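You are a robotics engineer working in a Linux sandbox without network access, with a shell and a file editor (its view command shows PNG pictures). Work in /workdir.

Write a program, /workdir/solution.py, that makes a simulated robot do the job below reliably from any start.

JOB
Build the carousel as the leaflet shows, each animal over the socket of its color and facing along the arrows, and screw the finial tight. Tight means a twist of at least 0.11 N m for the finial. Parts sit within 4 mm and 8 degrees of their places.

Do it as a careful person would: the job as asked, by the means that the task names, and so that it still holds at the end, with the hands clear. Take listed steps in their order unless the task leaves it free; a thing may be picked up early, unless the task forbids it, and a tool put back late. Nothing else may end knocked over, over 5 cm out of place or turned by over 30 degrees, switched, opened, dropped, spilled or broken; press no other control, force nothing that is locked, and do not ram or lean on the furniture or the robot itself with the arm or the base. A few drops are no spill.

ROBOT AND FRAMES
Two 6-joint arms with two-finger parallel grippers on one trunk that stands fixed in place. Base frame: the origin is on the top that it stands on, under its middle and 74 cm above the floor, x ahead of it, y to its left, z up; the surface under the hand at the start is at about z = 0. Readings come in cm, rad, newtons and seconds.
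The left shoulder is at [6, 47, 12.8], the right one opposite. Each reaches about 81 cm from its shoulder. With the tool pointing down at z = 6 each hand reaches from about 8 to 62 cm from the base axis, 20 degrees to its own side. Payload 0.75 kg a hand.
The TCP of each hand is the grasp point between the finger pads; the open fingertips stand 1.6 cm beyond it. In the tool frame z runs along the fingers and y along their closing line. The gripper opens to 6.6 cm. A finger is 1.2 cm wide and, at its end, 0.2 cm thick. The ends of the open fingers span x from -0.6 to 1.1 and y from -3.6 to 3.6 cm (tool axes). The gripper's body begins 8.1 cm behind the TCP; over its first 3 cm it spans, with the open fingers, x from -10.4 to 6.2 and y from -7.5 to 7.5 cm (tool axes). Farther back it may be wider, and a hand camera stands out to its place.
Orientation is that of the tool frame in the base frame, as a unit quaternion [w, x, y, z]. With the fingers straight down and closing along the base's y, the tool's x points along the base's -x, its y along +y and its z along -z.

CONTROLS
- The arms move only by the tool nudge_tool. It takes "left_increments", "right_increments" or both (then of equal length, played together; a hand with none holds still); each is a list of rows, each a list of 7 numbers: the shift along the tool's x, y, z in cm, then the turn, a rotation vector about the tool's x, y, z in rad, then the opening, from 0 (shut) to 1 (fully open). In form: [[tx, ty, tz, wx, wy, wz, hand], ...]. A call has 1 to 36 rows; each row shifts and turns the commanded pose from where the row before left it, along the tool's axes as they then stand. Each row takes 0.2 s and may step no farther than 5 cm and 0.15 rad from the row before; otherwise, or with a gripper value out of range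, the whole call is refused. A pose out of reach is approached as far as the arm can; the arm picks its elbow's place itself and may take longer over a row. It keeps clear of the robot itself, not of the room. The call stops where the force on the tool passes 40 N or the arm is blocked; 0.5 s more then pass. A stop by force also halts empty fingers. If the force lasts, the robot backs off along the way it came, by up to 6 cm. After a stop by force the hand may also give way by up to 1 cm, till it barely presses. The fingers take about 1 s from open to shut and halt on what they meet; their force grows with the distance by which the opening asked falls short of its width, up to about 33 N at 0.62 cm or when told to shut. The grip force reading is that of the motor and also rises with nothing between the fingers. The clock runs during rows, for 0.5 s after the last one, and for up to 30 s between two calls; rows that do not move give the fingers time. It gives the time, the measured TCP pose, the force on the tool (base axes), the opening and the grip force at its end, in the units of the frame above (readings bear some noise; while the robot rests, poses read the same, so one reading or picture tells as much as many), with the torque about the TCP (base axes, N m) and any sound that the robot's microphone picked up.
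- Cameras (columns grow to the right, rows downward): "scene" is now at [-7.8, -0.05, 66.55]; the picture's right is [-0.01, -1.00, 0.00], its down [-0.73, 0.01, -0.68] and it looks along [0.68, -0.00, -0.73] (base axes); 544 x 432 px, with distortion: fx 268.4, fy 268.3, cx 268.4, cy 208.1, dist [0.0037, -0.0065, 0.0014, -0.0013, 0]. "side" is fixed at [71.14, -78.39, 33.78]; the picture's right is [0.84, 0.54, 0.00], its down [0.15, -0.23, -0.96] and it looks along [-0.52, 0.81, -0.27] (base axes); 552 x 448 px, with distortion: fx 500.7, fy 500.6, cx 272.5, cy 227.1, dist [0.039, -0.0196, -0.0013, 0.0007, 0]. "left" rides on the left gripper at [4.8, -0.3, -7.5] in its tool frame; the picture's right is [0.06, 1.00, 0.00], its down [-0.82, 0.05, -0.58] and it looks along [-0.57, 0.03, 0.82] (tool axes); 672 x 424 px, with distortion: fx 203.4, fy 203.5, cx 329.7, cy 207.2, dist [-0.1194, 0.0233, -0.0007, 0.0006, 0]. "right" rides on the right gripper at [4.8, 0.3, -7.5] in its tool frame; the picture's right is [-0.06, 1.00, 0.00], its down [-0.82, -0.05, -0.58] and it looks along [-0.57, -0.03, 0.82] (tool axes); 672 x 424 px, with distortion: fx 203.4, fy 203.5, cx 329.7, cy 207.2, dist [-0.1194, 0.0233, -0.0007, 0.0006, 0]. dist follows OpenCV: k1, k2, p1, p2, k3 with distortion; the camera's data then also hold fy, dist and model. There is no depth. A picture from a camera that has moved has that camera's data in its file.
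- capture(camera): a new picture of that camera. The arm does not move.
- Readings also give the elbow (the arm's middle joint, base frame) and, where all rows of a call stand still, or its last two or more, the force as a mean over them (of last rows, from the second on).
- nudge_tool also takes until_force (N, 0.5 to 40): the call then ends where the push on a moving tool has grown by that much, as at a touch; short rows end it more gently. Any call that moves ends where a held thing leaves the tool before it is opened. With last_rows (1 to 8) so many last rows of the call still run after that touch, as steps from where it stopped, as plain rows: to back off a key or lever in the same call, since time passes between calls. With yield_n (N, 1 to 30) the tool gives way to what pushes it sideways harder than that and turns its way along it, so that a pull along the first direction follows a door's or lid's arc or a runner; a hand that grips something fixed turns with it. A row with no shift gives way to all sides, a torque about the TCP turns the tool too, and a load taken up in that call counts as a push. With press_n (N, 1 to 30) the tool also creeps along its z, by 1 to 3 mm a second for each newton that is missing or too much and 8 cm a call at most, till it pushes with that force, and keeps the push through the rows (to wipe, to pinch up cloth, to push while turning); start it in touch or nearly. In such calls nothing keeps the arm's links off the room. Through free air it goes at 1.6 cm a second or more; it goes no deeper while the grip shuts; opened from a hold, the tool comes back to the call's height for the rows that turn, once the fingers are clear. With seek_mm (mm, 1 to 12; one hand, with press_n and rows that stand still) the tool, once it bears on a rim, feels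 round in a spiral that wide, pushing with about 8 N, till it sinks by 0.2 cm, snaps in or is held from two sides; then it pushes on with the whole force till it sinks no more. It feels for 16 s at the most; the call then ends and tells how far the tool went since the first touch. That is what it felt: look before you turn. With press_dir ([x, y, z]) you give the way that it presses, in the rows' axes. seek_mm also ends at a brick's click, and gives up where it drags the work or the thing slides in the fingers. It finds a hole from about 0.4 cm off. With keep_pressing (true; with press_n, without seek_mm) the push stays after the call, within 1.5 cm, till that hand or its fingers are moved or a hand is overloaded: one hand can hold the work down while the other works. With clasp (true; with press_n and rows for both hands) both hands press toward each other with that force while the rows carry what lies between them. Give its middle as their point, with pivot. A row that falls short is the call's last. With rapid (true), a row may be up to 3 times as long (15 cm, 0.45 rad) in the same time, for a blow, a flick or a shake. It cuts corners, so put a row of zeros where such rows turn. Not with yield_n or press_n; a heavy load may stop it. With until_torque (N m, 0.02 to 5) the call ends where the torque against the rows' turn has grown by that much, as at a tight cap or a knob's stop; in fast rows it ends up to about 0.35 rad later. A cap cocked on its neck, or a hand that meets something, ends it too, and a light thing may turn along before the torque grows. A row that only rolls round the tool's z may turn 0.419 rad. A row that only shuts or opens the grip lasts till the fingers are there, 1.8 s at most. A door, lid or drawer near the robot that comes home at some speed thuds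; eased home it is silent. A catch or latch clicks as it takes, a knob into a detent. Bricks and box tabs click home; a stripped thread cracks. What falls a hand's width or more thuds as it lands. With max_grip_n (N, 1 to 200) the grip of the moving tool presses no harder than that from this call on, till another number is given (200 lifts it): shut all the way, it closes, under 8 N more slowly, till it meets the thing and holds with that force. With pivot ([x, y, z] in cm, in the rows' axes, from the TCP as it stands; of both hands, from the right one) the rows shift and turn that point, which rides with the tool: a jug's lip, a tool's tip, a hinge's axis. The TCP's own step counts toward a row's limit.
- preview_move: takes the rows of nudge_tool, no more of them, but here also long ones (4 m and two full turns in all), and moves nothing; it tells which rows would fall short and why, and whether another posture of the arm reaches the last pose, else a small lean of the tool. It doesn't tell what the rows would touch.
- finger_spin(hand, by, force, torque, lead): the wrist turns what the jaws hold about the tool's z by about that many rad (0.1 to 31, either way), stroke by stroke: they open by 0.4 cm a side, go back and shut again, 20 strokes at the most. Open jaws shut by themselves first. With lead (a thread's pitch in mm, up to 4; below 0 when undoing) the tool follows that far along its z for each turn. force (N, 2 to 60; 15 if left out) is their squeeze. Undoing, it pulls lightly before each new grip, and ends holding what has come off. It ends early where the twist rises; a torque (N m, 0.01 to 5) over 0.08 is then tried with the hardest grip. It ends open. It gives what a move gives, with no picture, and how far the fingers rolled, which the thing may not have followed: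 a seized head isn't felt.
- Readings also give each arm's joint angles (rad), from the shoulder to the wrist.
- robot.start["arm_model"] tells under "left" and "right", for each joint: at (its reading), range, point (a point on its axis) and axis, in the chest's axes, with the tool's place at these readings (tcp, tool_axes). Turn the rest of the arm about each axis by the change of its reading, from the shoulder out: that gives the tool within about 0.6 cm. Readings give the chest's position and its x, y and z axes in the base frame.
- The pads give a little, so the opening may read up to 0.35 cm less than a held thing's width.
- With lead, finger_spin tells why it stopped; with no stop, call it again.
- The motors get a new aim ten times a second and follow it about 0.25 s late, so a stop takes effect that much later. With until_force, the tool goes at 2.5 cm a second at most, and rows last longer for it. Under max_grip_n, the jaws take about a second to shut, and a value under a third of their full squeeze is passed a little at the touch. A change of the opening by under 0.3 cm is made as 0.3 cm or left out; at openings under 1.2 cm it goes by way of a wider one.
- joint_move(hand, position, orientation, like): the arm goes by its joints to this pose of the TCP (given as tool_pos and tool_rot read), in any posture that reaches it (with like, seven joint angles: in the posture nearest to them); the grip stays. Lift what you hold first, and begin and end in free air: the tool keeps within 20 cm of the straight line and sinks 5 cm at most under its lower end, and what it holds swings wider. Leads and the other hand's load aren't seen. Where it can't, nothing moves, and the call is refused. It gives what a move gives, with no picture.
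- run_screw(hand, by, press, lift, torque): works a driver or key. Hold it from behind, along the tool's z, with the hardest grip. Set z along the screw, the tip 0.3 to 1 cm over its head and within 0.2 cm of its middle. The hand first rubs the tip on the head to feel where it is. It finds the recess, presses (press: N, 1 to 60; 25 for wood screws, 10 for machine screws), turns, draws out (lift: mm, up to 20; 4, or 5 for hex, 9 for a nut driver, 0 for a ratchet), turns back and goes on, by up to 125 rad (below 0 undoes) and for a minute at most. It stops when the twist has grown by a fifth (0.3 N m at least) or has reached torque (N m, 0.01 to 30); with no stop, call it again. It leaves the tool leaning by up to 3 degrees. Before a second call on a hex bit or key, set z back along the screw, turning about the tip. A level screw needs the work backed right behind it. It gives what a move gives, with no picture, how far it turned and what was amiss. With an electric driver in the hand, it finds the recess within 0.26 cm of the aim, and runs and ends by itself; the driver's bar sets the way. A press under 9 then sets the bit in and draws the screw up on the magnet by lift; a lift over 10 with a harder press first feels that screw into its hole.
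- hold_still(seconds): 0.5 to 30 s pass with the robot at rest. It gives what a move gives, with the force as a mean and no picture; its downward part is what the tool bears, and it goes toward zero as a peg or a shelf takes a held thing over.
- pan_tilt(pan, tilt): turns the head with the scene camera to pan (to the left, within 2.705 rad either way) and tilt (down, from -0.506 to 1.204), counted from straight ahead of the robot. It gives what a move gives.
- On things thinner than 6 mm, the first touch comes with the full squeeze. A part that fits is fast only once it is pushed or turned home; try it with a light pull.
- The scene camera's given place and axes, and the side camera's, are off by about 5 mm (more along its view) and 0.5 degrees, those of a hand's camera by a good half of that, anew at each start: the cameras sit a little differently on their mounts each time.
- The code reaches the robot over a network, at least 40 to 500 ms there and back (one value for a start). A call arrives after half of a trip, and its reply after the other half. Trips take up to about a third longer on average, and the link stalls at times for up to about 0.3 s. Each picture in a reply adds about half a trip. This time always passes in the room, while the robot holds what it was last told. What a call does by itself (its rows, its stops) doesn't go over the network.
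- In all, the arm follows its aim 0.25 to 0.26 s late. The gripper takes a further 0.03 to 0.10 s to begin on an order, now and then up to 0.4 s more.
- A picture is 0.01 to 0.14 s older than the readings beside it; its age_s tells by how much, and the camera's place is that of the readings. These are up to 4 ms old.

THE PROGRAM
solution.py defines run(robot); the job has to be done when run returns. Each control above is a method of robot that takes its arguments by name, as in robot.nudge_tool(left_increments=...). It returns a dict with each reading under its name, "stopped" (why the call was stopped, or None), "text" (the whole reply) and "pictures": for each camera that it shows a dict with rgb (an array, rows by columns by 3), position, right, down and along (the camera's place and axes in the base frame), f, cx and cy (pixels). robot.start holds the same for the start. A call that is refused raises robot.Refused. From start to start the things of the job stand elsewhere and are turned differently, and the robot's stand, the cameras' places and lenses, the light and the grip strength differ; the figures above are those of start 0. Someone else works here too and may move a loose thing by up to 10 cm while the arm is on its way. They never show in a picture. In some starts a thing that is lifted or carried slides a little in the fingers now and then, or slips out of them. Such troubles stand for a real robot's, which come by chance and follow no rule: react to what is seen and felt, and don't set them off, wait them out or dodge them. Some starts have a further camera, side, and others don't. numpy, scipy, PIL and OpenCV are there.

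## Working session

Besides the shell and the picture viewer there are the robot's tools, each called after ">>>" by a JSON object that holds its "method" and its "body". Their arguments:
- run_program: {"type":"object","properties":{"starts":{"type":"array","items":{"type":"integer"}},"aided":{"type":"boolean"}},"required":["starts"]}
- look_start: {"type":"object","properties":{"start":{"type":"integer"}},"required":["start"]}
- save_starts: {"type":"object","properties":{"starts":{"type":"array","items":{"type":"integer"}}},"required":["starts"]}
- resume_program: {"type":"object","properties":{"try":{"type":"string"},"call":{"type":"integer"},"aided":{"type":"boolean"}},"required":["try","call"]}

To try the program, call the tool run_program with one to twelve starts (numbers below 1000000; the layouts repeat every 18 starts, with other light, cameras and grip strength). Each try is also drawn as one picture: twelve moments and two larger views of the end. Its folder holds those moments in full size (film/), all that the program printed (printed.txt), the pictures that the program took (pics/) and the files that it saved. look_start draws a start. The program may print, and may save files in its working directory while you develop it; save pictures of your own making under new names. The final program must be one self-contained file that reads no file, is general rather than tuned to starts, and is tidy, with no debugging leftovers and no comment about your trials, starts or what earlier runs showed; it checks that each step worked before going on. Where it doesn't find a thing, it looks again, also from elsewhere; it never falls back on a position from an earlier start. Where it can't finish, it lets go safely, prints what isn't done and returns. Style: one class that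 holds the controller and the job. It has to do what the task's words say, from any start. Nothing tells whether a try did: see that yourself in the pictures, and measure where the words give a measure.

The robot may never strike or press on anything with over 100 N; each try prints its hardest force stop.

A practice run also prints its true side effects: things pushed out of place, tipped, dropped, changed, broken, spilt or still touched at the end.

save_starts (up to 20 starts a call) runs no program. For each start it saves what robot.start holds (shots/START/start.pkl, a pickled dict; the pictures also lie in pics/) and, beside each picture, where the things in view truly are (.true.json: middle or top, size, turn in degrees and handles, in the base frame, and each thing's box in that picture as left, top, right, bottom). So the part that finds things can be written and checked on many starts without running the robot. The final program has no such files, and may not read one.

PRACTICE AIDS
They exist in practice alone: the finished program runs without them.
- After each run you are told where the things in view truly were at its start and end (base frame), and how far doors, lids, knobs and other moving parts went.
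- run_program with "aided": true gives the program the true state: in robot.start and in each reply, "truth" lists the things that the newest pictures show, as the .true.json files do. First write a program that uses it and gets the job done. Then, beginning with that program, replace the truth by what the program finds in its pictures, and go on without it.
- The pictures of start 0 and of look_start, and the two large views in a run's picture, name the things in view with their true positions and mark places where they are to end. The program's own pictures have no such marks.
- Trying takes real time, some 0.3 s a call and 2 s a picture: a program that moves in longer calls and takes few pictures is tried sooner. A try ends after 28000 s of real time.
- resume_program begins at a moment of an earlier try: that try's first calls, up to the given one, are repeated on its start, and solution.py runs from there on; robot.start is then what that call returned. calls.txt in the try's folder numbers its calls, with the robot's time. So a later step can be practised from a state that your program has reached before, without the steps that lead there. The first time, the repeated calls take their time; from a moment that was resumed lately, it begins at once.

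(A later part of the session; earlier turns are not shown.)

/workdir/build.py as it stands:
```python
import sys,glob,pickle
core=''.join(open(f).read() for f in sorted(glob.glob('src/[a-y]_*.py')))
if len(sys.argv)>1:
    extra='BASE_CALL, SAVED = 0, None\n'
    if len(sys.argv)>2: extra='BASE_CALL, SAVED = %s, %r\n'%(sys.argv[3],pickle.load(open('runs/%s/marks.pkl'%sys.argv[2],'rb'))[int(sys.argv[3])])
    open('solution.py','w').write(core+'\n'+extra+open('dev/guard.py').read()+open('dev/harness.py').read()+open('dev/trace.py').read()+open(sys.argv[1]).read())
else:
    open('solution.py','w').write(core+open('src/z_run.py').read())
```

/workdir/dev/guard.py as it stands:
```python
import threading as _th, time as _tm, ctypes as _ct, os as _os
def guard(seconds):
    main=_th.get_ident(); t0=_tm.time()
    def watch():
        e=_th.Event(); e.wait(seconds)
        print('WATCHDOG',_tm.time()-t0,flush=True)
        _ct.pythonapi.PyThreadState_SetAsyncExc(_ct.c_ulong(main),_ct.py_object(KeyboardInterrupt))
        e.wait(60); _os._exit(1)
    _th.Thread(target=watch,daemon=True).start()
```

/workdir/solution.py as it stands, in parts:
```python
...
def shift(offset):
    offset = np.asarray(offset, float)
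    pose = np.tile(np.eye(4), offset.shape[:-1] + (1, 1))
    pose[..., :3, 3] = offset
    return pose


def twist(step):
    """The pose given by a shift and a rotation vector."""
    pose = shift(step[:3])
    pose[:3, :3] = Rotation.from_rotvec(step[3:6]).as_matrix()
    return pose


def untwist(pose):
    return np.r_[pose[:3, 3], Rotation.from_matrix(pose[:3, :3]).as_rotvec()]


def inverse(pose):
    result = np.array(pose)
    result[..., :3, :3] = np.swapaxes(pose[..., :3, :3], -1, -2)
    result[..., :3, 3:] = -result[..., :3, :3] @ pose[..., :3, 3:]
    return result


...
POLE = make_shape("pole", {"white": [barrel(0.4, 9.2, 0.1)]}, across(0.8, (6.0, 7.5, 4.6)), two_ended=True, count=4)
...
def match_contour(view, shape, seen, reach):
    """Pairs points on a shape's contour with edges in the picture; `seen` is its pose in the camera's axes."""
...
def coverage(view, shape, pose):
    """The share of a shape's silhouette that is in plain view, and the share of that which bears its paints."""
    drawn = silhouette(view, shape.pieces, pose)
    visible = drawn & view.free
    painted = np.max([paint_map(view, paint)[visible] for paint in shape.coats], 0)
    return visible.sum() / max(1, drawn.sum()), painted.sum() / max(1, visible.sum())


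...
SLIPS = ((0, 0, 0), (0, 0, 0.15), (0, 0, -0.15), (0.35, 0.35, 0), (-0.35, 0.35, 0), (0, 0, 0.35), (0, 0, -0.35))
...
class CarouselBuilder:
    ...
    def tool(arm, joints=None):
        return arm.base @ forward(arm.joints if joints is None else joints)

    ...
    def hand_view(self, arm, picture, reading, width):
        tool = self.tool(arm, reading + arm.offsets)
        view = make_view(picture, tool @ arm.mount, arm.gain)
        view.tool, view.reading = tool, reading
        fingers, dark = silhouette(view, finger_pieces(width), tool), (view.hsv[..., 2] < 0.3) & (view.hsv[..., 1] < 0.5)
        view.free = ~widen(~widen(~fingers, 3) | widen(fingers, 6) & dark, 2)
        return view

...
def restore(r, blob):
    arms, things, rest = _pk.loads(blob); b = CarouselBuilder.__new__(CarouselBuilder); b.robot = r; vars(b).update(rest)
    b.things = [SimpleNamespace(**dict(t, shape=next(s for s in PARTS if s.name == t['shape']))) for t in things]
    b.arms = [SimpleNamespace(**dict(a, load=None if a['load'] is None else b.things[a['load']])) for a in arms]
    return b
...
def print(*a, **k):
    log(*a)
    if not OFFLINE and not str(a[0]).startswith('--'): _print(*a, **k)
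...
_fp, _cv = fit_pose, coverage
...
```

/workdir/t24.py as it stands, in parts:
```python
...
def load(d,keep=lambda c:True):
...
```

```bash
cd /workdir && cat src/g_work.py src/z_run.py
```

```text
    # ---- handling the parts

    def grasp(self, thing, move):
        """Checks from just above that a part is still where it was, and grips it."""
        arm, shape = move.arm, thing.shape
        self.shunned.append(move.pose @ inverse(move.hold))
        self.travel(arm, self.solve(arm, shift(5 * UP) @ self.shunned[-1])[0], opening=min(WIDEST, move.width + 2 * SLACK))
        view = self.mask(self.look(arm), thing)
        pose, share = best_fit(view, shape, shift(2.2 * NEARBY) @ move.pose, [0.3, 0.3, 0.05, 0.004, 0.004, 0.02], (8, 5, 3, 2, 2))
        if share < 0.35:
            thing.sure = False
            raise Setback(f"the {shape.name} is no longer where it was")
        tool = pose @ inverse(move.hold)
        arm.opening = min(WIDEST, move.width + SLACK)
        self.slide(arm, shift(2 * UP) @ tool, speed=2, tolerance=0.2)
        self.slide(arm, tool, tolerance=0.13)
        self.grip(arm, 0)
        if abs(arm.width - move.width) > 0.65 or arm.width < EMPTY:
            self.grip(arm, max(move.width, arm.width) + SLACK)
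            thing.sure = False
            raise Setback(f"the fingers have missed the {shape.name}")
        miss = untwist(inverse(self.tool(arm)) @ tool)
        arm.load, arm.hold, arm.held = thing, twist(miss * [1, 0, 1, 0, 1, 0]) @ move.hold, move.width
        arm.share, arm.tries, arm.dabs = 1.0, 0, []

    def pick(self, thing, move):
        self.grasp(thing, move)
        self.rise(move.arm, 5)
        self.feel(move.arm)
        self.shunned.pop()

    def check_load(self, arm):
        """Opens fingers that have lost their part, since they may have shut on a rod instead."""
        thing = arm.load
        if thing and arm.width < min(1.0, arm.held - 0.55):
            thing.pose, thing.sure, arm.load = shift([*self.tip(arm)[:2], 3.0]), False, None
            self.grip(arm, 2 * SLACK)
            raise Setback(f"the {thing.shape.name} has slipped out of the hand")

    def feel(self, arm):
        """Measures how the part sits in the hand; returns the view, with the part masked."""
        self.check_load(arm)
        shape, view = arm.load.shape, self.look(arm)
        pads, large = view.tool @ shift([0.35, 0, 1]), shape.radius > 5
        slips = [twist([x, 0, z, 0, angle, 0]) for x, z, angle in SLIPS if not (angle and shape is WASHER)]
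        guesses = pads @ np.array(slips) @ inverse(pads) @ view.tool @ arm.hold
        if shape is PLATFORM:
            guesses = np.array([turn_to_sockets([view], pose) for pose in guesses])
        spread = [0.15, 0.05, 0.1, 0.01 + 0.01 * large, 0.015 if shape is WASHER else 0.04, 0.01 + 0.01 * large]
        pose, arm.share = best_fit(view, shape, guesses, spread, (14, 8, 5, 3, 2, 2) if large else (8, 5, 3, 2, 2),
                                   pads, enough=min(0.7, 0.85 * arm.share))
        arm.hold = inverse(view.tool) @ pose
        view.free &= ~widen(silhouette(view, shape.pieces, pose), 3)
        return view

    def release(self, arm):
        """Lets go where the hand is, and rises."""
        if arm.load:
            arm.load.pose = self.tool(arm) @ arm.hold
        self.grip(arm, max(arm.held, arm.width) + SLACK)
        arm.load = None
        with suppress(Setback):
            self.rise(arm, 4)

    def put(self, arm, rests=None):
        """Sets the held part down: in a given resting pose, else where it was or wherever there is room."""
        thing, solids, extra = arm.load, self.solids(arm.load, floors=False), [0.0]
        if rests is None:
            rests, extra = self.rests(thing, solids)
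            if thing.shape is not POLE and length(thing.pose[:2, 3]) > BASE.radius + 1:
                rests, extra = np.array([*rests, thing.pose]), [*extra, 1.0 + 5 * (lean_of(thing.pose) > 0.1)]
        poses = (rests[:, None] @ twins(thing.shape)).reshape(-1, 4, 4)
        tools = poses @ inverse(arm.hold)
        joints, costs = self.stretch(arm, tools, 5.0)
        usable = np.isfinite(costs) & (tools[:, 2, 2] < -0.3)
        if not usable.any():
            raise Setback(f"no place to set the {thing.shape.name} down")
        lifts = np.maximum(0, 0.05 - self.clearance(arm, joints, hand_balls(arm.held + SLACK), solids + FLOORS))
        costs += np.repeat(extra, len(twins(thing.shape))) + 4 * tools[:, 2, 1] ** 2 + 20 * lifts
        costs[usable] += np.minimum(self.crowding(arm, joints[usable], np.full(usable.sum(), arm.held), solids), 20)
        best = np.where(usable, costs, np.inf).argmin()
        rest = shift(lifts[best] * UP) @ poses[best]
        self.travel(arm, self.solve(arm, shift(5 * UP) @ rest @ inverse(arm.hold))[0])
        self.feel(arm)
        tool = rest @ inverse(arm.hold)
        with suppress(Setback):
            self.slide(arm, shift(UP) @ tool, tolerance=0.3)
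            self.glide(arm, self.line(arm, shift(-0.15 * UP) @ tool), speed=0.5, free=False)
        self.release(arm)
        thing.pose = poses[best]
        self.examine(thing)

    # ---- threading a part

    def lookout(self, arm, entry, mouth):
        """Joint angles near a tool pose from which the mouth shows past the held part and the fingers."""
        view, solids = arm.view, self.solids(arm.load)
        hand = view.pose @ inverse(arm.mount)
        free = ~widen(silhouette(view, finger_pieces(arm.width), hand) | silhouette(view, arm.load.shape.pieces, hand @ arm.hold), 6)
        spans, angles = np.array(list(product(np.arange(0, 16, 0.5), np.arange(-180, 180, 20) * DEG))).T
        steps = spot_of(turn(Z, heading(entry[:3, 0]) + angles), (1, 0, 0)) * spans[:, None]
        tools = shift(steps + 1.3 * UP) @ entry
        joints, room = self.solve(arm, tools)
        shown = read_mask(free, pixels(view, carry(inverse(tools @ arm.mount), lathe([(0.9, 0)], mouth, 8)))).all(1)
        usable = shown & (room > 0.02) & (np.abs(joints - self.solve(arm, entry)[0]).max(1) < 0.7)
        for k in np.flatnonzero(usable):
            way = self.line(arm, shift(1.3 * UP) @ entry, tools[k], joints[k])
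            ray = mouth + np.linspace(0.25, 0.9, 12)[:, None] * (spot_of(tools[k], arm.mount[:3, 3]) - mouth)
            if self.clearance(arm, np.vstack([joints[k], way]), self.bulk(arm), solids).min() > 0.5 and distance(solids, ray).min() > 0.5:
                return joints[k]
        return self.solve(arm, shift(1.3 * UP) @ entry)[0]

    def sight_mouth(self, view, station):
        """Where the top of the mast, of a pole or of a socket is, as seen in a view, and how well it shows."""
        if station.shape is FINIAL:
            shape, pose = RING, self.seated(RING).pose
        elif station.socket is None:
            shape, pose = MAST_TIP if station.shape in (CANOPY, RING) else MAST, np.eye(4)
        elif station.shape is POLE:
            shape, pose = SOCKETS[station.socket], shift(station.mouth - SOCKET_TOP * UP)
        else:
            shape, pose = POLE, shift(station.mouth - POLE.height * UP)
        if shape is not RING:
            view.free &= silhouette(view, [lathe([(1.7, -0.6), (1.7, 0)], station.mouth)], np.eye(4))
        guesses = shift(3.3 * NEARBY) @ pose
        found, share = best_fit(view, shape, guesses, [0.3, 0.3, 0.1 if shape is RING else 1e-3, 1e-4, 1e-4, 1e-4], enough=0.85)
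        return station.mouth + found[:3, 3] - pose[:3, 3], share

    def tip(self, arm, joints=None):
        """The lower end of the held part's bore."""
        return spot_of(self.tool(arm, joints), arm.hold[:3, 3])

    def slopes(self, arm):
        """How the held part's lower end moves with each joint."""
        return (self.tip(arm, arm.joints + 1e-4 * np.eye(6)) - self.tip(arm)).T / 1e-4

    def center(self, arm, mouth):
        """Uses the wrist, which moves finest, to bring the part where the shoulder alone will lower it onto the mouth."""
        for _ in range(4):
            slopes = self.slopes(arm)[:, [1, 3, 4]]
            change = np.clip(np.linalg.lstsq(slopes, mouth - self.tip(arm), rcond=1e-3)[0][1:], -0.08, 0.08)
            if length(slopes[:2, 1:] @ change) < 0.05:
                break
            moving = np.r_[0, 0, 0, np.abs(slopes[:2, 1:] * change).max(0) > 0.025, 0]
            goal = arm.joints + moving * np.r_[0, 0, 0, change, 0]
            self.glide(arm, [goal + moving * np.r_[0, 0, 0, 0.012 * np.sign(slopes[2, 1:]), 0], goal], speed=0.3)

    def nod(self, arm, heights, free):
        """Brings the part's lower end to one height after the other, by the shoulder alone."""
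        changes = (np.array(heights) - self.tip(arm)[2]) / self.slopes(arm)[2, 1]
        self.glide(arm, arm.joints + np.outer(changes, np.eye(6)[1]), speed=0.3, free=free)

    def dab(self, arm, mouth):
        """Lowers the part where the mouth most likely is, judging by its sighting and by the dabs so far."""
        odds = (1 + (length(AROUND) / 0.2) ** 2) ** -2
        for spot, partway in arm.dabs:
            near = np.exp(-(length((mouth + AROUND - spot)[..., :2]) / 0.13) ** 2)
            odds *= (0.02 + near ** 0.4) * (1 - 0.6 * near ** 3) if partway else 1 - 0.85 * near
        self.center(arm, mouth + AROUND.reshape(-1, 3)[cv2.GaussianBlur(odds, (0, 0), 2).argmax()])
        self.nod(arm, [mouth[2] - 0.6], free=False)
        arm.dabs.append((self.tip(arm), self.tip(arm)[2] < mouth[2] - 0.3))

    def enter(self, arm, mouth, count):
        """Dabs the part at the mouth until it goes in."""
        width, hold = arm.width, arm.hold
        for _ in range(count):
            self.dab(arm, mouth)
            if arm.dabs[-1][1]:
                self.nod(arm, [mouth[2] - 1.15], free=False)
                if self.tip(arm)[2] < mouth[2] - 0.85:
                    self.feel(arm)
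                    way, lean = self.tip(arm) - mouth, lean_of(self.tool(arm) @ arm.hold)
                    tipped = arm.load.shape is WASHER and length(arm.hold[:3, 3] - hold[:3, 3]) > 0.15
                    if way[2] < -0.7 and length(way[:2]) < 0.7 and lean < 12 * DEG and abs(arm.width - width) < 0.2 and not tipped:
                        return True
                    arm.dabs.pop()
                    return False
            self.nod(arm, self.tip(arm)[2] + np.array([1.1, 0.6]), free=True)
        return False

    def catch_thread(self, arm, mouth, count):
        """Sets the finial on the mast and gives it a first turn, until it holds against a light pull."""
        start = self.tool(arm)
        for _ in range(count):
            self.dab(arm, mouth)
            axis, doubtful = shift(self.tip(arm)), self.tip(arm)[2] > mouth[2] + 0.4
            turns = turn(Z, np.linspace(0, -FIRST_TURN, 9)[1:])
            self.glide(arm, self.solve(arm, axis @ turns @ inverse(axis) @ shift(-0.2 * UP) @ self.tool(arm))[0], free=False)
            height = self.tip(arm)[2]
            self.nod(arm, [height + 0.9], free=False)
            if self.tip(arm)[2] < height + 0.35 and doubtful:
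                self.nod(arm, [height + 1.5], free=False)
            if self.tip(arm)[2] < height + 0.35:
                return True
            self.slide(arm, shift(0.5 * UP) @ start)
            self.slide(arm, start, tolerance=0.2)
        return False

    def best_entry(self, arm, station, hold, width, thing):
        """The best seat for a held part, the tool's pose at the mouth, and how deep the hand can follow; or None."""
        entries = shift(station.depth * UP) @ station.seats @ inverse(hold)
        costs, depths = self.lowering_costs(arm, station, entries, np.full(len(entries), width), self.solids(thing, floors=False))
        best = (costs + station.costs).argmin()
        return (best, entries[best], depths[best]) if np.isfinite(costs[best]) else None

    def sight_mast(self, thing, station, move):
        """Sights the mast with the empty hand from where it will thread a part that hides the mast."""
        arm = move.arm
        entry = self.best_entry(arm, station, move.hold, move.width, thing)[1]
        self.travel(arm, self.solve(arm, shift(UP) @ entry)[0], margin=1.5, opening=WIDEST)
        mouth, share = self.sight_mouth(self.look(arm), station)
        arm.mast = mouth if share > 0.4 else station.mouth

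    def insert(self, arm, shape, socket):
        """Threads the held part, lowers it and lets go."""
        thing, station = arm.load, self.station(shape, socket)
        choice = self.best_entry(arm, station, arm.hold, arm.held, thing)
        if choice is None or arm.tries >= (1 if shape is FINIAL else len(DABS)):
            return self.put(arm)
        (best, planned, depth), mouth = choice, arm.mast
        count, arm.tries = DABS[arm.tries], arm.tries + 1
        if shape.radius > 5:
            self.travel(arm, self.solve(arm, shift(2.5 * UP) @ planned)[0], margin=1.5)
        else:
            self.travel(arm, self.lookout(arm, planned, station.mouth), margin=1.5)
        view = self.feel(arm)
        if socket:
            self.track_platform(view)
            station = self.station(shape, socket)
        if length(untwist(inverse(planned) @ station.seats[best] @ inverse(arm.hold))[3:]) > 10 * DEG:
            return None
        if shape.radius < 5:
            mouth, share = self.sight_mouth(view, station)
            if share < 0.25 and socket and shape is not POLE:
                return self.verify(self.seated(POLE, socket))
        entry = shift(mouth - station.seats[best, :3, 3]) @ station.seats[best]
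        self.slide(arm, shift(1.3 * UP) @ entry @ inverse(arm.hold), tolerance=0.3)
        self.feel(arm)
        self.slide(arm, shift(0.7 * UP) @ entry @ inverse(arm.hold), tolerance=0.2)
        if not (self.catch_thread if shape is FINIAL else self.enter)(arm, mouth, count):
            raise Setback(f"the {shape.name} does not go in")
        if shape is not FINIAL:
            drift = (station.mouth - mouth) * (socket is not None and shape is not POLE) * depth / (POLE.height - 1.4)
            with suppress(Setback):
                self.glide(arm, self.line(arm, shift(drift - (depth - 0.05) * UP) @ entry @ inverse(arm.hold)), speed=0.8, free=False)
        self.release(arm)
        thing.pose, thing.seated, thing.socket = entry if shape is FINIAL else station.seats[best], True, socket
        return self.verify(thing, self.look(arm))

    # ---- checking and mending

    def verify(self, thing, *views):
        """Checks that a part sits in its place, looking from further sides if need be."""
        shape = thing.shape
        for view in chain(views, self.views_of(thing, 2)):
            if thing.socket or shape is PLATFORM:
                self.track_platform(view)
            pose, share = fit_pose([self.mask(view, thing)], shape, thing.pose, [0.2, 0.2, 0.3, 0.02, 0.02, 0.15])
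            visible, painted = coverage(view, shape, pose)
            if share > 0.45 and visible > 0.2 and painted > 0.45 and sits(shape, pose, thing.pose):
                return
        for other in self.things:
            if other is thing or shape is POLE and other.seated and other.socket == thing.socket:
                other.seated = other.sure = False
        self.examine(thing)
        raise Setback(f"the {shape.name} does not show in its place")

    def adjust(self, thing, station):
        """Accepts a part that is found on its rod; if it is stuck or turned there, sets it right first."""
        shape, seat = thing.shape, station.seats[0]
        if shape is PLATFORM or shape is FINIAL:
            seat = shift([0, 0, thing.pose[2, 3] if shape is FINIAL else seat[2, 3]]) @ turn(Z, heading(thing.pose[:3, 0]))
        amiss = not sits(shape, thing.pose, seat)
        if amiss:
            self.straighten(thing, shift(max(0, misplacement(shape, thing.pose, seat)[1] - 1.5) * UP) @ seat)
        thing.pose, thing.seated, thing.socket = seat, True, station.socket
        if amiss:
            self.verify(thing)

    def straighten(self, thing, goal):
        """Grips a part and moves it along and about its rod to a pose."""
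        shape, holds, solids = thing.shape, holds_of(thing.shape.name), self.solids(thing, floors=False)
        costs, turned = map(np.array, zip(*(self.rest_costs(arm, shape, np.array([thing.pose, goal]), solids) for arm in self.arms)))
        side, hold = np.unravel_index(costs.sum(1).argmin(), costs[:, 0].shape)
        if np.isinf(costs[side, :, hold].sum()):
            raise Setback(f"no way to reach the {shape.name}")
        arm, pose = self.arms[side], thing.pose @ twins(shape)[turned[side, 0, hold]]
        self.grasp(thing, SimpleNamespace(arm=arm, hold=holds.poses[hold], width=holds.widths[hold], pose=pose))
        with suppress(Setback):
            self.feel(arm)
            now, goals = self.tool(arm) @ arm.hold, goal @ twins(shape)
            goal = goals[np.sum(goals[:, :3, :3] * now[:3, :3], (1, 2)).argmax()]
            goal[:2, 3] = now[:2, 3]
            self.glide(arm, self.line(arm, goal @ inverse(arm.hold)), speed=0.5, free=False)
        self.release(arm)

    # ---- screwing the finial down

    def strokes(self):
        """The arm, and the tool's attitudes along the longest stroke that turns the finial down."""
        options = []
        for arm, tilt in product(self.arms, (15, 22, 30)):
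            attitudes = aim(self.bearing(arm, (0, 0)) + np.linspace(55, -55, 12) * DEG, tilt * DEG, 0) @ shift([-0.35, 0, -1])
            usable = self.stretch(arm, shift((MAST_TOP + 0.4) * UP) @ attitudes, 3.5)[1] < STRAINED
            options.append((usable.sum() - tilt / 3 - arm.parked, arm, attitudes[usable]))
        return max(options, key=lambda option: (len(option[2]) > 3, option[0]))[1:]

    def sight_finial(self, arm):
        """Measures where the finial is; returns the gap between it and the ring."""
        view, finial, ring = self.look(arm), self.seated(FINIAL), self.seated(RING)
        pose, score = best_fit(view, FINIAL, shift(np.outer((0, -0.4, 0.4), UP)) @ finial.pose, [0.3, 0.3, 0.2, 1e-3, 1e-3, 1e-3], enough=0.5)
        if score < 0.35:
            self.rise(arm, 4)
            self.verify(finial)
            raise Setback("the finial does not show well")
        finial.pose = pose
        view.free &= ~widen(silhouette(view, FINIAL.pieces, pose), 3)
        under = fit_pose([view], RING, shift([*pose[:2, 3], ring.pose[2, 3]]), [0.04, 0.04, 0.3, 1e-3, 1e-3, 1e-3])[0]
        return pose[2, 3] - under[2, 3] - RING.height

    def stroke(self, arm, attitudes, **options):
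        """Grips the finial, turns it and goes back with open fingers; tells whether its twist has stopped the hand."""
        tools, opening, stopped = shift(self.seated(FINIAL).pose[:3, 3] + 1.4 * UP) @ attitudes, arm.opening, False
        path = self.solve(arm, tools)[0]
        self.slide(arm, tools[0], tolerance=0.12)
        self.grip(arm, 0, max_grip_n=20)
        try:
            self.glide(arm, self.solve(arm, shift(-0.2 * UP) @ tools[1:])[0], speed=1.5, free=False, **options)
        except Setback as stop:
            stopped = "torque" in str(stop)
        self.grip(arm, opening, max_grip_n=200)
        self.glide(arm, path[np.abs(path[:, 5] - arm.joints[5]).argmin()::-1], speed=2)
        return stopped

    def tighten(self):
        """Turns the finial down on the ring until its twist has stopped the hand twice.

        The hand springs back after such a stop, so a short plain stroke comes last; the light grip limits its twist.
        """
        (arm, attitudes), stops = self.strokes(), 0
        above = shift(self.seated(FINIAL).pose[:3, 3] + 3.9 * UP) @ attitudes[0]
        self.travel(arm, self.solve(arm, above)[0], margin=1.0, opening=FINIAL.grips[0][0] + SLACK)
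        for _ in range(500 // len(attitudes)):
            self.sight_finial(arm)
            if stops == 2:
                self.stroke(arm, attitudes[:4])
                break
            stops = stops + 1 if self.stroke(arm, attitudes, until_torque=TWIST) else 0
        gap = self.sight_finial(arm)
        self.rise(arm, 4)
        if stops < 2 or gap > 0.35:
            raise Setback("the finial is not tight on the ring")
        self.tight = True

    # ---- the job

    def undone(self):
        return [(shape, socket) for shape, socket in STEPS
                if not any(thing.seated and thing.shape is shape and thing.socket == socket for thing in self.things)]

    def advance(self, shape, socket):
        """Takes the part of a step one move nearer to its place."""
        for arm in self.arms:
            if arm.load:
                self.check_load(arm)
                return self.insert(arm, shape, socket) if arm.load.shape is shape else self.put(arm)
        if shape is CANOPY:
            for thing in self.things:
                if thing.seated and not thing.shape.rounded:
                    self.verify(thing)
        station = self.station(shape, socket)
        thing = self.find(station)
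        aside, above, _ = misplacement(shape, thing.pose, station.seats[0])
        if aside < 0.9 and -0.6 < above < station.depth + 0.4 and abs(thing.pose[2, 2]) > (0.99 if shape is FINIAL else 0.9):
            return self.adjust(thing, station)
        move = self.plan(thing, station)
        if shape.radius > 5 and move.rest is None:
            self.sight_mast(thing, station, move)
        self.pick(thing, move)
        return None if move.rest is None else self.put(move.arm, move.rest[None])

    def attempt(self, action, *arguments):
        """Runs an action; after a setback, draws the hands back a little. Tells whether it went through."""
        try:
            action(*arguments)
            return True
        except (Setback, self.robot.Refused) as setback:
            print("Setback:", setback)
        for arm in self.arms:
            with suppress(Setback, self.robot.Refused):
                if arm.load:
                    self.grip(arm, 0)
                    self.check_load(arm)
            with suppress(Setback, self.robot.Refused):
                if not arm.parked:
                    self.rise(arm, 2.5)
        return False

    def build(self):
        """Works through the leaflet's steps, with a limited number of moves for each."""
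        moves = Counter()
        if not any(self.attempt(self.prepare) for _ in range(3)):
            return
        while not self.tight and max(moves.values(), default=0) < MOVES:
            if steps := self.undone():
                shape, socket = steps[0]
                moves[shape.name, socket] += 1
                self.attempt(self.advance, shape, socket)
            else:
                moves["tightening"] += MOVES / 4
                self.attempt(self.tighten)

    def finish(self):
        """Sets down what the hands still hold, clears them away and tells what is not done."""
        for arm in self.arms:
            for action in (self.put, self.put, self.release):
                if arm.load:
                    self.attempt(action, arm)
        for arm in self.arms * 3:
            if not arm.parked:
                self.attempt(self.park, arm)
        for shape, socket in self.undone():
            print(f"Not done: the {shape.name}" + (f" at the {socket} socket" if socket else ""))
        print("The carousel is built, and the finial is tight." if self.tight else "Not done: screwing the finial tight")


def run(robot):
    builder = CarouselBuilder(robot)
    try:
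        builder.build()
    finally:
        builder.finish()
```

```bash
cd /workdir && cat t64.py; echo ------; cat t24.py; echo -----; cat dev/e20.py; echo -----; cat dev/trace.py; echo ----; cat dbg.py; ls; ls runs
```

```text
# refit held poles from the planned hold
import pickle,sys,numpy as np
from solution import *; from dbg import *
import solution as S
P=pickle.load(open('pole.pkl','rb')); ims=[]; R=[]
for o in P:
    b=restore(None,o['state']); arm=next(a for a in b.arms if a.name==o['arm']); v=b.hand_view(arm,o['picture'],o['reading'],o['width'])
    b.look=lambda a:v; b.check_load=lambda a:None; arm.hold=o['hold0']; arm.share=1.0; free=v.free.copy()
    RAW['feel'](b,arm); v.free=free
    Pd=shift([0.35,0,1]); d=untwist(inverse(Pd)@arm.hold@inverse(o['hold0'])@Pd)*[10,10,10,57.3,57.3,57.3]; R.append([*d,arm.share])
    if abs(d[4])>2.5 or arm.share<0.5:
        print(o['run'],o['call'],o['n'],d.round(1),round(arm.share,2))
        im=showfit(v,POLE,v.tool@arm.hold,36,3.3); cv2.putText(im,'%s:%d'%(o['run'][2:3]+o['run'][9:],o['call']),(2,14),0,.5,(0,255,255),1); ims.append(im)
R=np.array(R); print(len(R),'median',np.median(R,0).round(2),'mad',np.median(abs(R-np.median(R,0)),0).round(2))
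if ims: mont(ims[:28],7,'v/a.png')
------
# replay a run with its own program, collecting views
import sys,importlib.util,io,contextlib,pickle,numpy as np
from replay import Replay
def collect(d):
    sp=importlib.util.spec_from_file_location('old',d+'/solution.py'); M=importlib.util.module_from_spec(sp); sp.loader.exec_module(M)
    out=[]; L=M.CarouselBuilder.look; H=M.CarouselBuilder.head_view
    def look(b,arm):
        v=L(b,arm); f=sys._getframe(1).f_code.co_name
        out.append(dict(call=M.BASE_CALL+len(b.robot.log),by=f,picture=v.picture,reading=v.reading,arm=arm.name,width=arm.width,state=M.snapshot(b))); return v
    def head(b):
        v=H(b); out.append(dict(call=M.BASE_CALL+len(b.robot.log),by='head',picture=v.picture,pose=v.pose,free=v.free.copy(),state=M.snapshot(b))); return v
    M.CarouselBuilder.look=look; M.CarouselBuilder.head_view=head; M.guard=lambda s:None
    import os; R=Replay(d); R.log=R.log[:int(os.environ.get('UPTO',9999))]; M.OFFLINE=True; M.CarouselBuilder.finish=lambda b:None
    with contextlib.redirect_stdout(io.StringIO()): M.run(R)
    pickle.dump(out,open(d+'/views.pkl','wb')); return out
def load(d,keep=lambda c:True):
    import os,solution as S
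    d='runs/'+d; out=pickle.load(open(d+'/views.pkl','rb')) if os.path.exists(d+'/views.pkl') else collect(d); V={}
    first=next((o for o in out if o['by'] not in('calibrate',)),out[-1])
    for o in out:
        if not keep(o['call']): continue
        b=S.restore(None,(first if o['by']=='calibrate' else o)['state'])
        if o['by']=='head': v=S.make_view(o['picture'],o['pose'],b.head_gain); v.free=o['free']
        else: arm=next(a for a in b.arms if a.name==o['arm']); v=b.hand_view(arm,o['picture'],o['reading'],o['width']); v.arm=arm
        v.b=b; v.by=o['by']; v.call=o['call']; V[o['call']]=v
    return V
if __name__=='__main__':
    V=load(sys.argv[1]); print([(c,v.by) for c,v in V.items()])
-----
_N = Counter()
def _count(b, ok, x, *a):
    _N['bad'] += not ok
    if _N['bad'] == 25 and not ok: raise KeyboardInterrupt
_wrap('attempt', _count)
def job(r):
    if SAVED:
        b = restore(r, SAVED); b.prepare = lambda: None
        vars(b).setdefault('shunned', []); vars(b).setdefault('tight', False)
        for a in b.arms:
            vars(a).setdefault('mast', MAST_TOP * UP); vars(a).setdefault('dabs', [])
        b.read(r.start)
    else: b = CarouselBuilder(r)
    try: b.build()
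    except KeyboardInterrupt: print('ABORTED')
    finally: mark(b, 'end'); b.finish()
def run(robot): harness(robot, job, 4500)
-----
# ---- tracing
RAW = dict(vars(CarouselBuilder))
def _wrap(name, after, before=None):
    f = getattr(CarouselBuilder, name)
    def g(b, *a, **k):
        x = before(b, *a, **k) if before else None
        r = f(b, *a, **k)
        if after: after(b, r, x, *a, **k)
        return r
    setattr(CarouselBuilder, name, g)
_f = lambda v, d=1: '[' + ' '.join('%.*f' % (d, x) for x in v) + ']'
_K = np.array([10, 10, 10, 57.3, 57.3, 57.3])
_c = lambda b: BASE_CALL + len(b.robot.log)
_LOG = []
_print = print
def log(*a):
    s = ' '.join(map(str, a)); _LOG.append(s)
    if OFFLINE: _print(s, flush=True)
    else: open('trace.txt', 'a').write(s + '\n')
OFFLINE = False
def print(*a, **k):
    log(*a)
    if not OFFLINE and not str(a[0]).startswith('--'): _print(*a, **k)
def _pads(h, h0): P = shift([0.35, 0, 1]); return _f(untwist(inverse(P) @ h @ inverse(h0) @ P) * _K)
_wrap('plan', lambda b, m, x, th, st: log(' plan', m.arm.name, 'cost %.1f w %.1f' % (m.cost, m.width), 'tilt %.0f' % (180 - lean_of(m.hold) / DEG), 'at', _f(th.pose[:3, 3]), 'lean %.0f' % (lean_of(th.pose) / DEG), '' if m.rest is None else 'rest ' + _f(m.rest[:3, 3])))
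_wrap('feel', lambda b, v, h0, arm: log('  feel', _c(b), _pads(arm.hold, h0), 'sh %.2f w %.2f' % (arm.share, arm.width)), lambda b, arm: arm.hold)
_wrap('sight_mouth', lambda b, r, x, v, st: log('  mouth', _f((r[0] - st.mouth) * 10), 'sh %.2f' % r[1]))
_wrap('examine', lambda b, r, x, t: log(' examine', _c(b), x, '->', t.shape.name if r else None, _f(t.pose[:3, 3]), 'lean %.0f' % (lean_of(t.pose) / DEG)), lambda b, t: t.shape.name)
_wrap('survey', lambda b, r, x, v, reg: v.focal[0] < 240 and log(' sweep', _c(b)))
_yaw = lambda b: np.r_[heading(b.seated(PLATFORM).pose[:3, 0]) / DEG, b.seated(PLATFORM).pose[:2, 3] * 10]
_wrap('track_platform', lambda b, r, y0, v: log('  platform', _f(_yaw(b)), 'JUMP' * int(abs(wrap((_yaw(b) - y0)[0] * DEG)) > 5 * DEG)), lambda b, v: _yaw(b))
_M = {}
for _n in ('enter', 'catch_thread'):
    _wrap(_n, lambda b, r, x, arm, mouth, n: log('  enter', r, ' '.join(_M['log'])), lambda b, arm, mouth, n: _M.update(mouth=mouth, log=[]))
_wrap('nod', lambda b, r, x, arm, h, free: free or _M['log'].append(_f((b.tip(arm) - _M['mouth']) * 10)))
_wrap('release', None, lambda b, arm: log('  release', _c(b), _f(b.tip(arm), 2), 'F', _f(b.robot.last[arm.name + '_force'], 0)))
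_wrap('straighten', None, lambda b, t, g: print(' straighten', t.shape.name, _c(b), _f(untwist(inverse(g) @ t.pose) * _K)))
_wrap('sight_finial', lambda b, r, x, arm: log('  finial', _c(b), _f(b.seated(FINIAL).pose[:3, 3], 2), 'gap %.2f' % r, 'Tz %.2f' % _M.get('tz', 0)))
_wrap('play', None, lambda b, arm, c, **k: _M.update(tz=b.robot.last[arm.name + '_torque'][2]) if k.get('max_grip_n') == 200 else None)
_wrap('anchor', lambda b, r, x, arm: log('  anchor', _c(b), x, 'adrift' * arm.adrift), lambda b, arm: (b.robot.last.get('stopped') or '')[:70])
_wrap('advance', None, lambda b, s, k: mark(b, s.name + ' ' + str(k)))
_wrap('tighten', None, lambda b: mark(b, 'tighten'))
_fp, _cv = fit_pose, coverage
def fit_pose(views, shape, pose, spread, *a, **k):
    r = _fp(views, shape, pose, spread, *a, **k)
    if list(spread) == [0.2, 0.2, 0.3, 0.02, 0.02, 0.15]: log('  verify', shape.name, _f(untwist(inverse(pose) @ r[0]) * _K), 'sh %.2f' % r[1], 'cov', _f(_cv(views[0], shape, r[0]), 2))
    return r
----
from mont import mont
import cv2,numpy as np
import solution as S
def show(view,items,centre=None,half=70,scale=4):
    """items: (pieces, pose, colour)"""
    im=(np.clip(view.rgb,0,1)**.8*255).astype(np.uint8)[...,::-1]
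    if centre is None: x0=y0=0; x1,y1=im.shape[1],im.shape[0]
    else:
        c=np.int32(np.clip(centre,half,np.array(im.shape[1::-1])-half)); x0,y0=c-half; x1,y1=c+half
    im=cv2.resize(im[y0:y1,x0:x1],None,fx=scale,fy=scale,interpolation=cv2.INTER_CUBIC)
    for pieces,pose,col in items:
        for p in pieces:
            u=S.pixels(view,S.outline(view,S.carry(S.inverse(view.pose)@pose,p),2)[0])
            for a in (u-[x0,y0]+.5)*scale-.5:
                if np.all(np.abs(a)<5000): cv2.circle(im,tuple(np.int32(np.rint(a)).tolist()),1 if scale>2 else 0,col,-1)
    return im
def showfit(view,shape,pose,half=50,scale=4,centre=None,reach=2):
    """model contour (white) and matched edges (green), misses (red)"""
    seen=S.inverse(view.pose)@pose
    if centre is None: centre=S.project(view,[S.spot_of(pose,shape.middle)])[0]
    im=show(view,[],centre,half,scale); c=np.int32(np.clip(centre,half,np.array(view.rgb.shape[1::-1])-half)); o=c-half
    P=lambda u:tuple(np.int32(np.rint((u-o+.5)*scale-.5)).tolist())
    for pts,spots,normals,paint,hollow in S.contours(view,shape,seen):
        off,good=S.find_edges(view,spots,normals,paint,reach,hollow)
        for u,n,d,g in zip(spots,normals,off,good):
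            cv2.circle(im,P(u),1,(255,255,255) if g else (0,0,255),-1)
            if g: cv2.line(im,P(u),P(u+n*d),(0,255,0),1)
    return im
build.py
cal0.pkl
cal3.pkl
dbg.py
dev
e1.py
e2.py
e3.py
ed.py
fin.pkl
lib0.py
mock0.py
mont.py
o1.txt
o2.txt
o3.txt
pics
pole.pkl
replay.py
runs
shots
solution.py
src
src_024
src_028
src_029
src_bak1
src_bak2
src_ok023
start0
t.py
t1.py
t10.py
t11.py
t12.py
t13.py
t14.py
t15.py
t16.py
t17.py
t18.py
t19.py
t2.py
t20.py
t21.py
t22.py
t23.py
t24.py
t25.py
t26.py
t27.py
t28.py
t29.py
t3.py
t30.py
t31.py
t32.py
t33.py
t34.py
t35.py
t36.py
t37.py
t38.py
t39.py
t4.py
t40.py
t41.py
t42.py
t43.py
t44.py
t45.py
t46.py
t47.py
t48.py
t49.py
t5.py
t50.py
t51.py
t52.py
t53.py
t54.py
t55.py
t56.py
t57.py
t58.py
t59.py
t6.py
t60.py
t61.py
t62.py
t63.py
t64.py
t65.py
t7.py
t8.py
t9.py
trace.txt
v
002_start0
003_start0
004_start0
004_start3
005_start0
005_start3
006_start13
006_start2
006_start7
006_start8
007_start0
007_start13
007_start3
007_start6
008_start13
008_start4
008_start6
009_start0
009_start4
010_start4
011_start0
011_start4
011_start9
012_start0
012_start4
012_start9
013_start4
014_start4
015_start4
016_start4
017_start4
018_start4
019_start4
020_start4
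021_start4
022_start0
022_start12
022_start16
022_start3
022_start4
022_start9
023_start0
023_start12
023_start16
023_start3
023_start4
023_start9
024_start1
024_start10
024_start11
024_start13
024_start14
024_start15
024_start17
024_start2
024_start5
024_start6
024_start7
024_start8
025_start14
026_start14
027_start10
028_start0
028_start1
028_start10
028_start12
028_start13
028_start14
028_start16
028_start3
028_start4
028_start7
028_start9
029_start19
029_start20
029_start21
029_start23
029_start24
029_start25
029_start26
029_start29
029_start31
029_start32
029_start33
029_start35
```

```bash
cd /workdir && python3 build.py dev/e20.py && cat > t66.py <<'E'
import pickle,sys,numpy as np
from solution import *; from dbg import *
import solution as S
P=pickle.load(open('pole.pkl','rb')); R=[]
for o in P:
    b=restore(None,o['state']); arm=next(a for a in b.arms if a.name==o['arm']); v=b.hand_view(arm,o['picture'],o['reading'],o['width'])
    pads=v.tool@shift([0.35,0,1]); slips=[twist([x,0,z,0,a,0]) for x,z,a in SLIPS]
    G=pads@np.array(slips)@inverse(pads)@v.tool@o['hold0']; row=[]
    for g in G:
        pose,share=S._fp([v],POLE,g,[0.15,0.05,0.1,0.01,0.04,0.01],(8,5,3,2,2),pads)
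        sc=share*min(1,1.15*coverage(v,POLE,pose)[1]); tried=match_contour(v,POLE,inverse(v.pose)@pose,2)[3]
        Pd=shift([0.35,0,1]); d=untwist(inverse(Pd)@inverse(v.tool)@pose@inverse(o['hold0'])@Pd)*[10,10,10,57.3,57.3,57.3]
        row.append([*d,sc,tried])
    R.append(row)
R=np.array(R); pickle.dump(R,open('pole_R.pkl','wb'))
print(np.percentile(R[:,0,6],[0,1,5,25,50]).round(2))
for o,r in zip(P,R):
    k=1+r[1:,6].argmax()
    if r[0,6]<0.7 and r[k,6]>r[0,6]+0.04 or r[0,6]<0.45: print(o['run'],o['call'],o['n'],r[0].round(2),k,r[k].round(2))
E
time python3 t66.py
```

```text
[0.53 0.6  0.67 0.75 0.81]
023_start3 215 1 [-0.54  0.25  0.02 -0.11 -1.12 -0.12  0.55 29.  ] 4 [-2.31  0.36  3.54 -0.1  -2.1  -0.1   0.59 28.  ]
023_start9 239 3 [-0.31  0.54  0.05  0.01 -0.06  0.02  0.65 32.  ] 4 [-1.85  0.76  3.69  0.08 -1.19  0.08  0.77 32.  ]
024_start5 289 3 [-0.45  0.56 -0.1   0.05  0.57  0.04  0.68 26.  ] 4 [-2.32  0.99  3.64  0.18 -0.18  0.16  0.81 25.  ]
024_start8 238 2 [-1.03  0.79 -0.05  0.32  0.58  0.34  0.7  27.  ] 4 [-2.71  1.02  3.44  0.42 -0.31  0.44  0.78 28.  ]
028_start14 253 1 [-0.02  0.17  0.35 -0.34 -0.23 -0.35  0.62 31.  ] 4 [-1.39  0.06  3.9  -0.38 -1.03 -0.39  0.68 31.  ]
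028_start3 313 1 [-0.79  0.29  0.06  0.02 -0.12  0.    0.53 27.  ] 1 [ 0.47  0.03  0.19 -0.05 11.97 -0.04  0.58 11.  ]
029_start20 193 1 [ 0.02  0.12  0.26 -0.14  0.15 -0.15  0.68 28.  ] 4 [-1.48  0.1   4.   -0.16 -1.05 -0.16  0.76 28.  ]
029_start24 218 1 [-0.07  0.56  0.06  0.09  1.04  0.1   0.64 18.  ] 1 [ 1.56  0.62  0.3   0.06  8.25  0.07  0.8  11.  ]
029_start24 293 1 [-0.45  0.64 -0.03  0.01  1.12  0.02  0.7  17.  ] 1 [ 1.05  0.47  0.14  0.32  7.03  0.29  0.8  15.  ]
real	0m20.551s
user	0m20.582s
sys	0m0.280s
```

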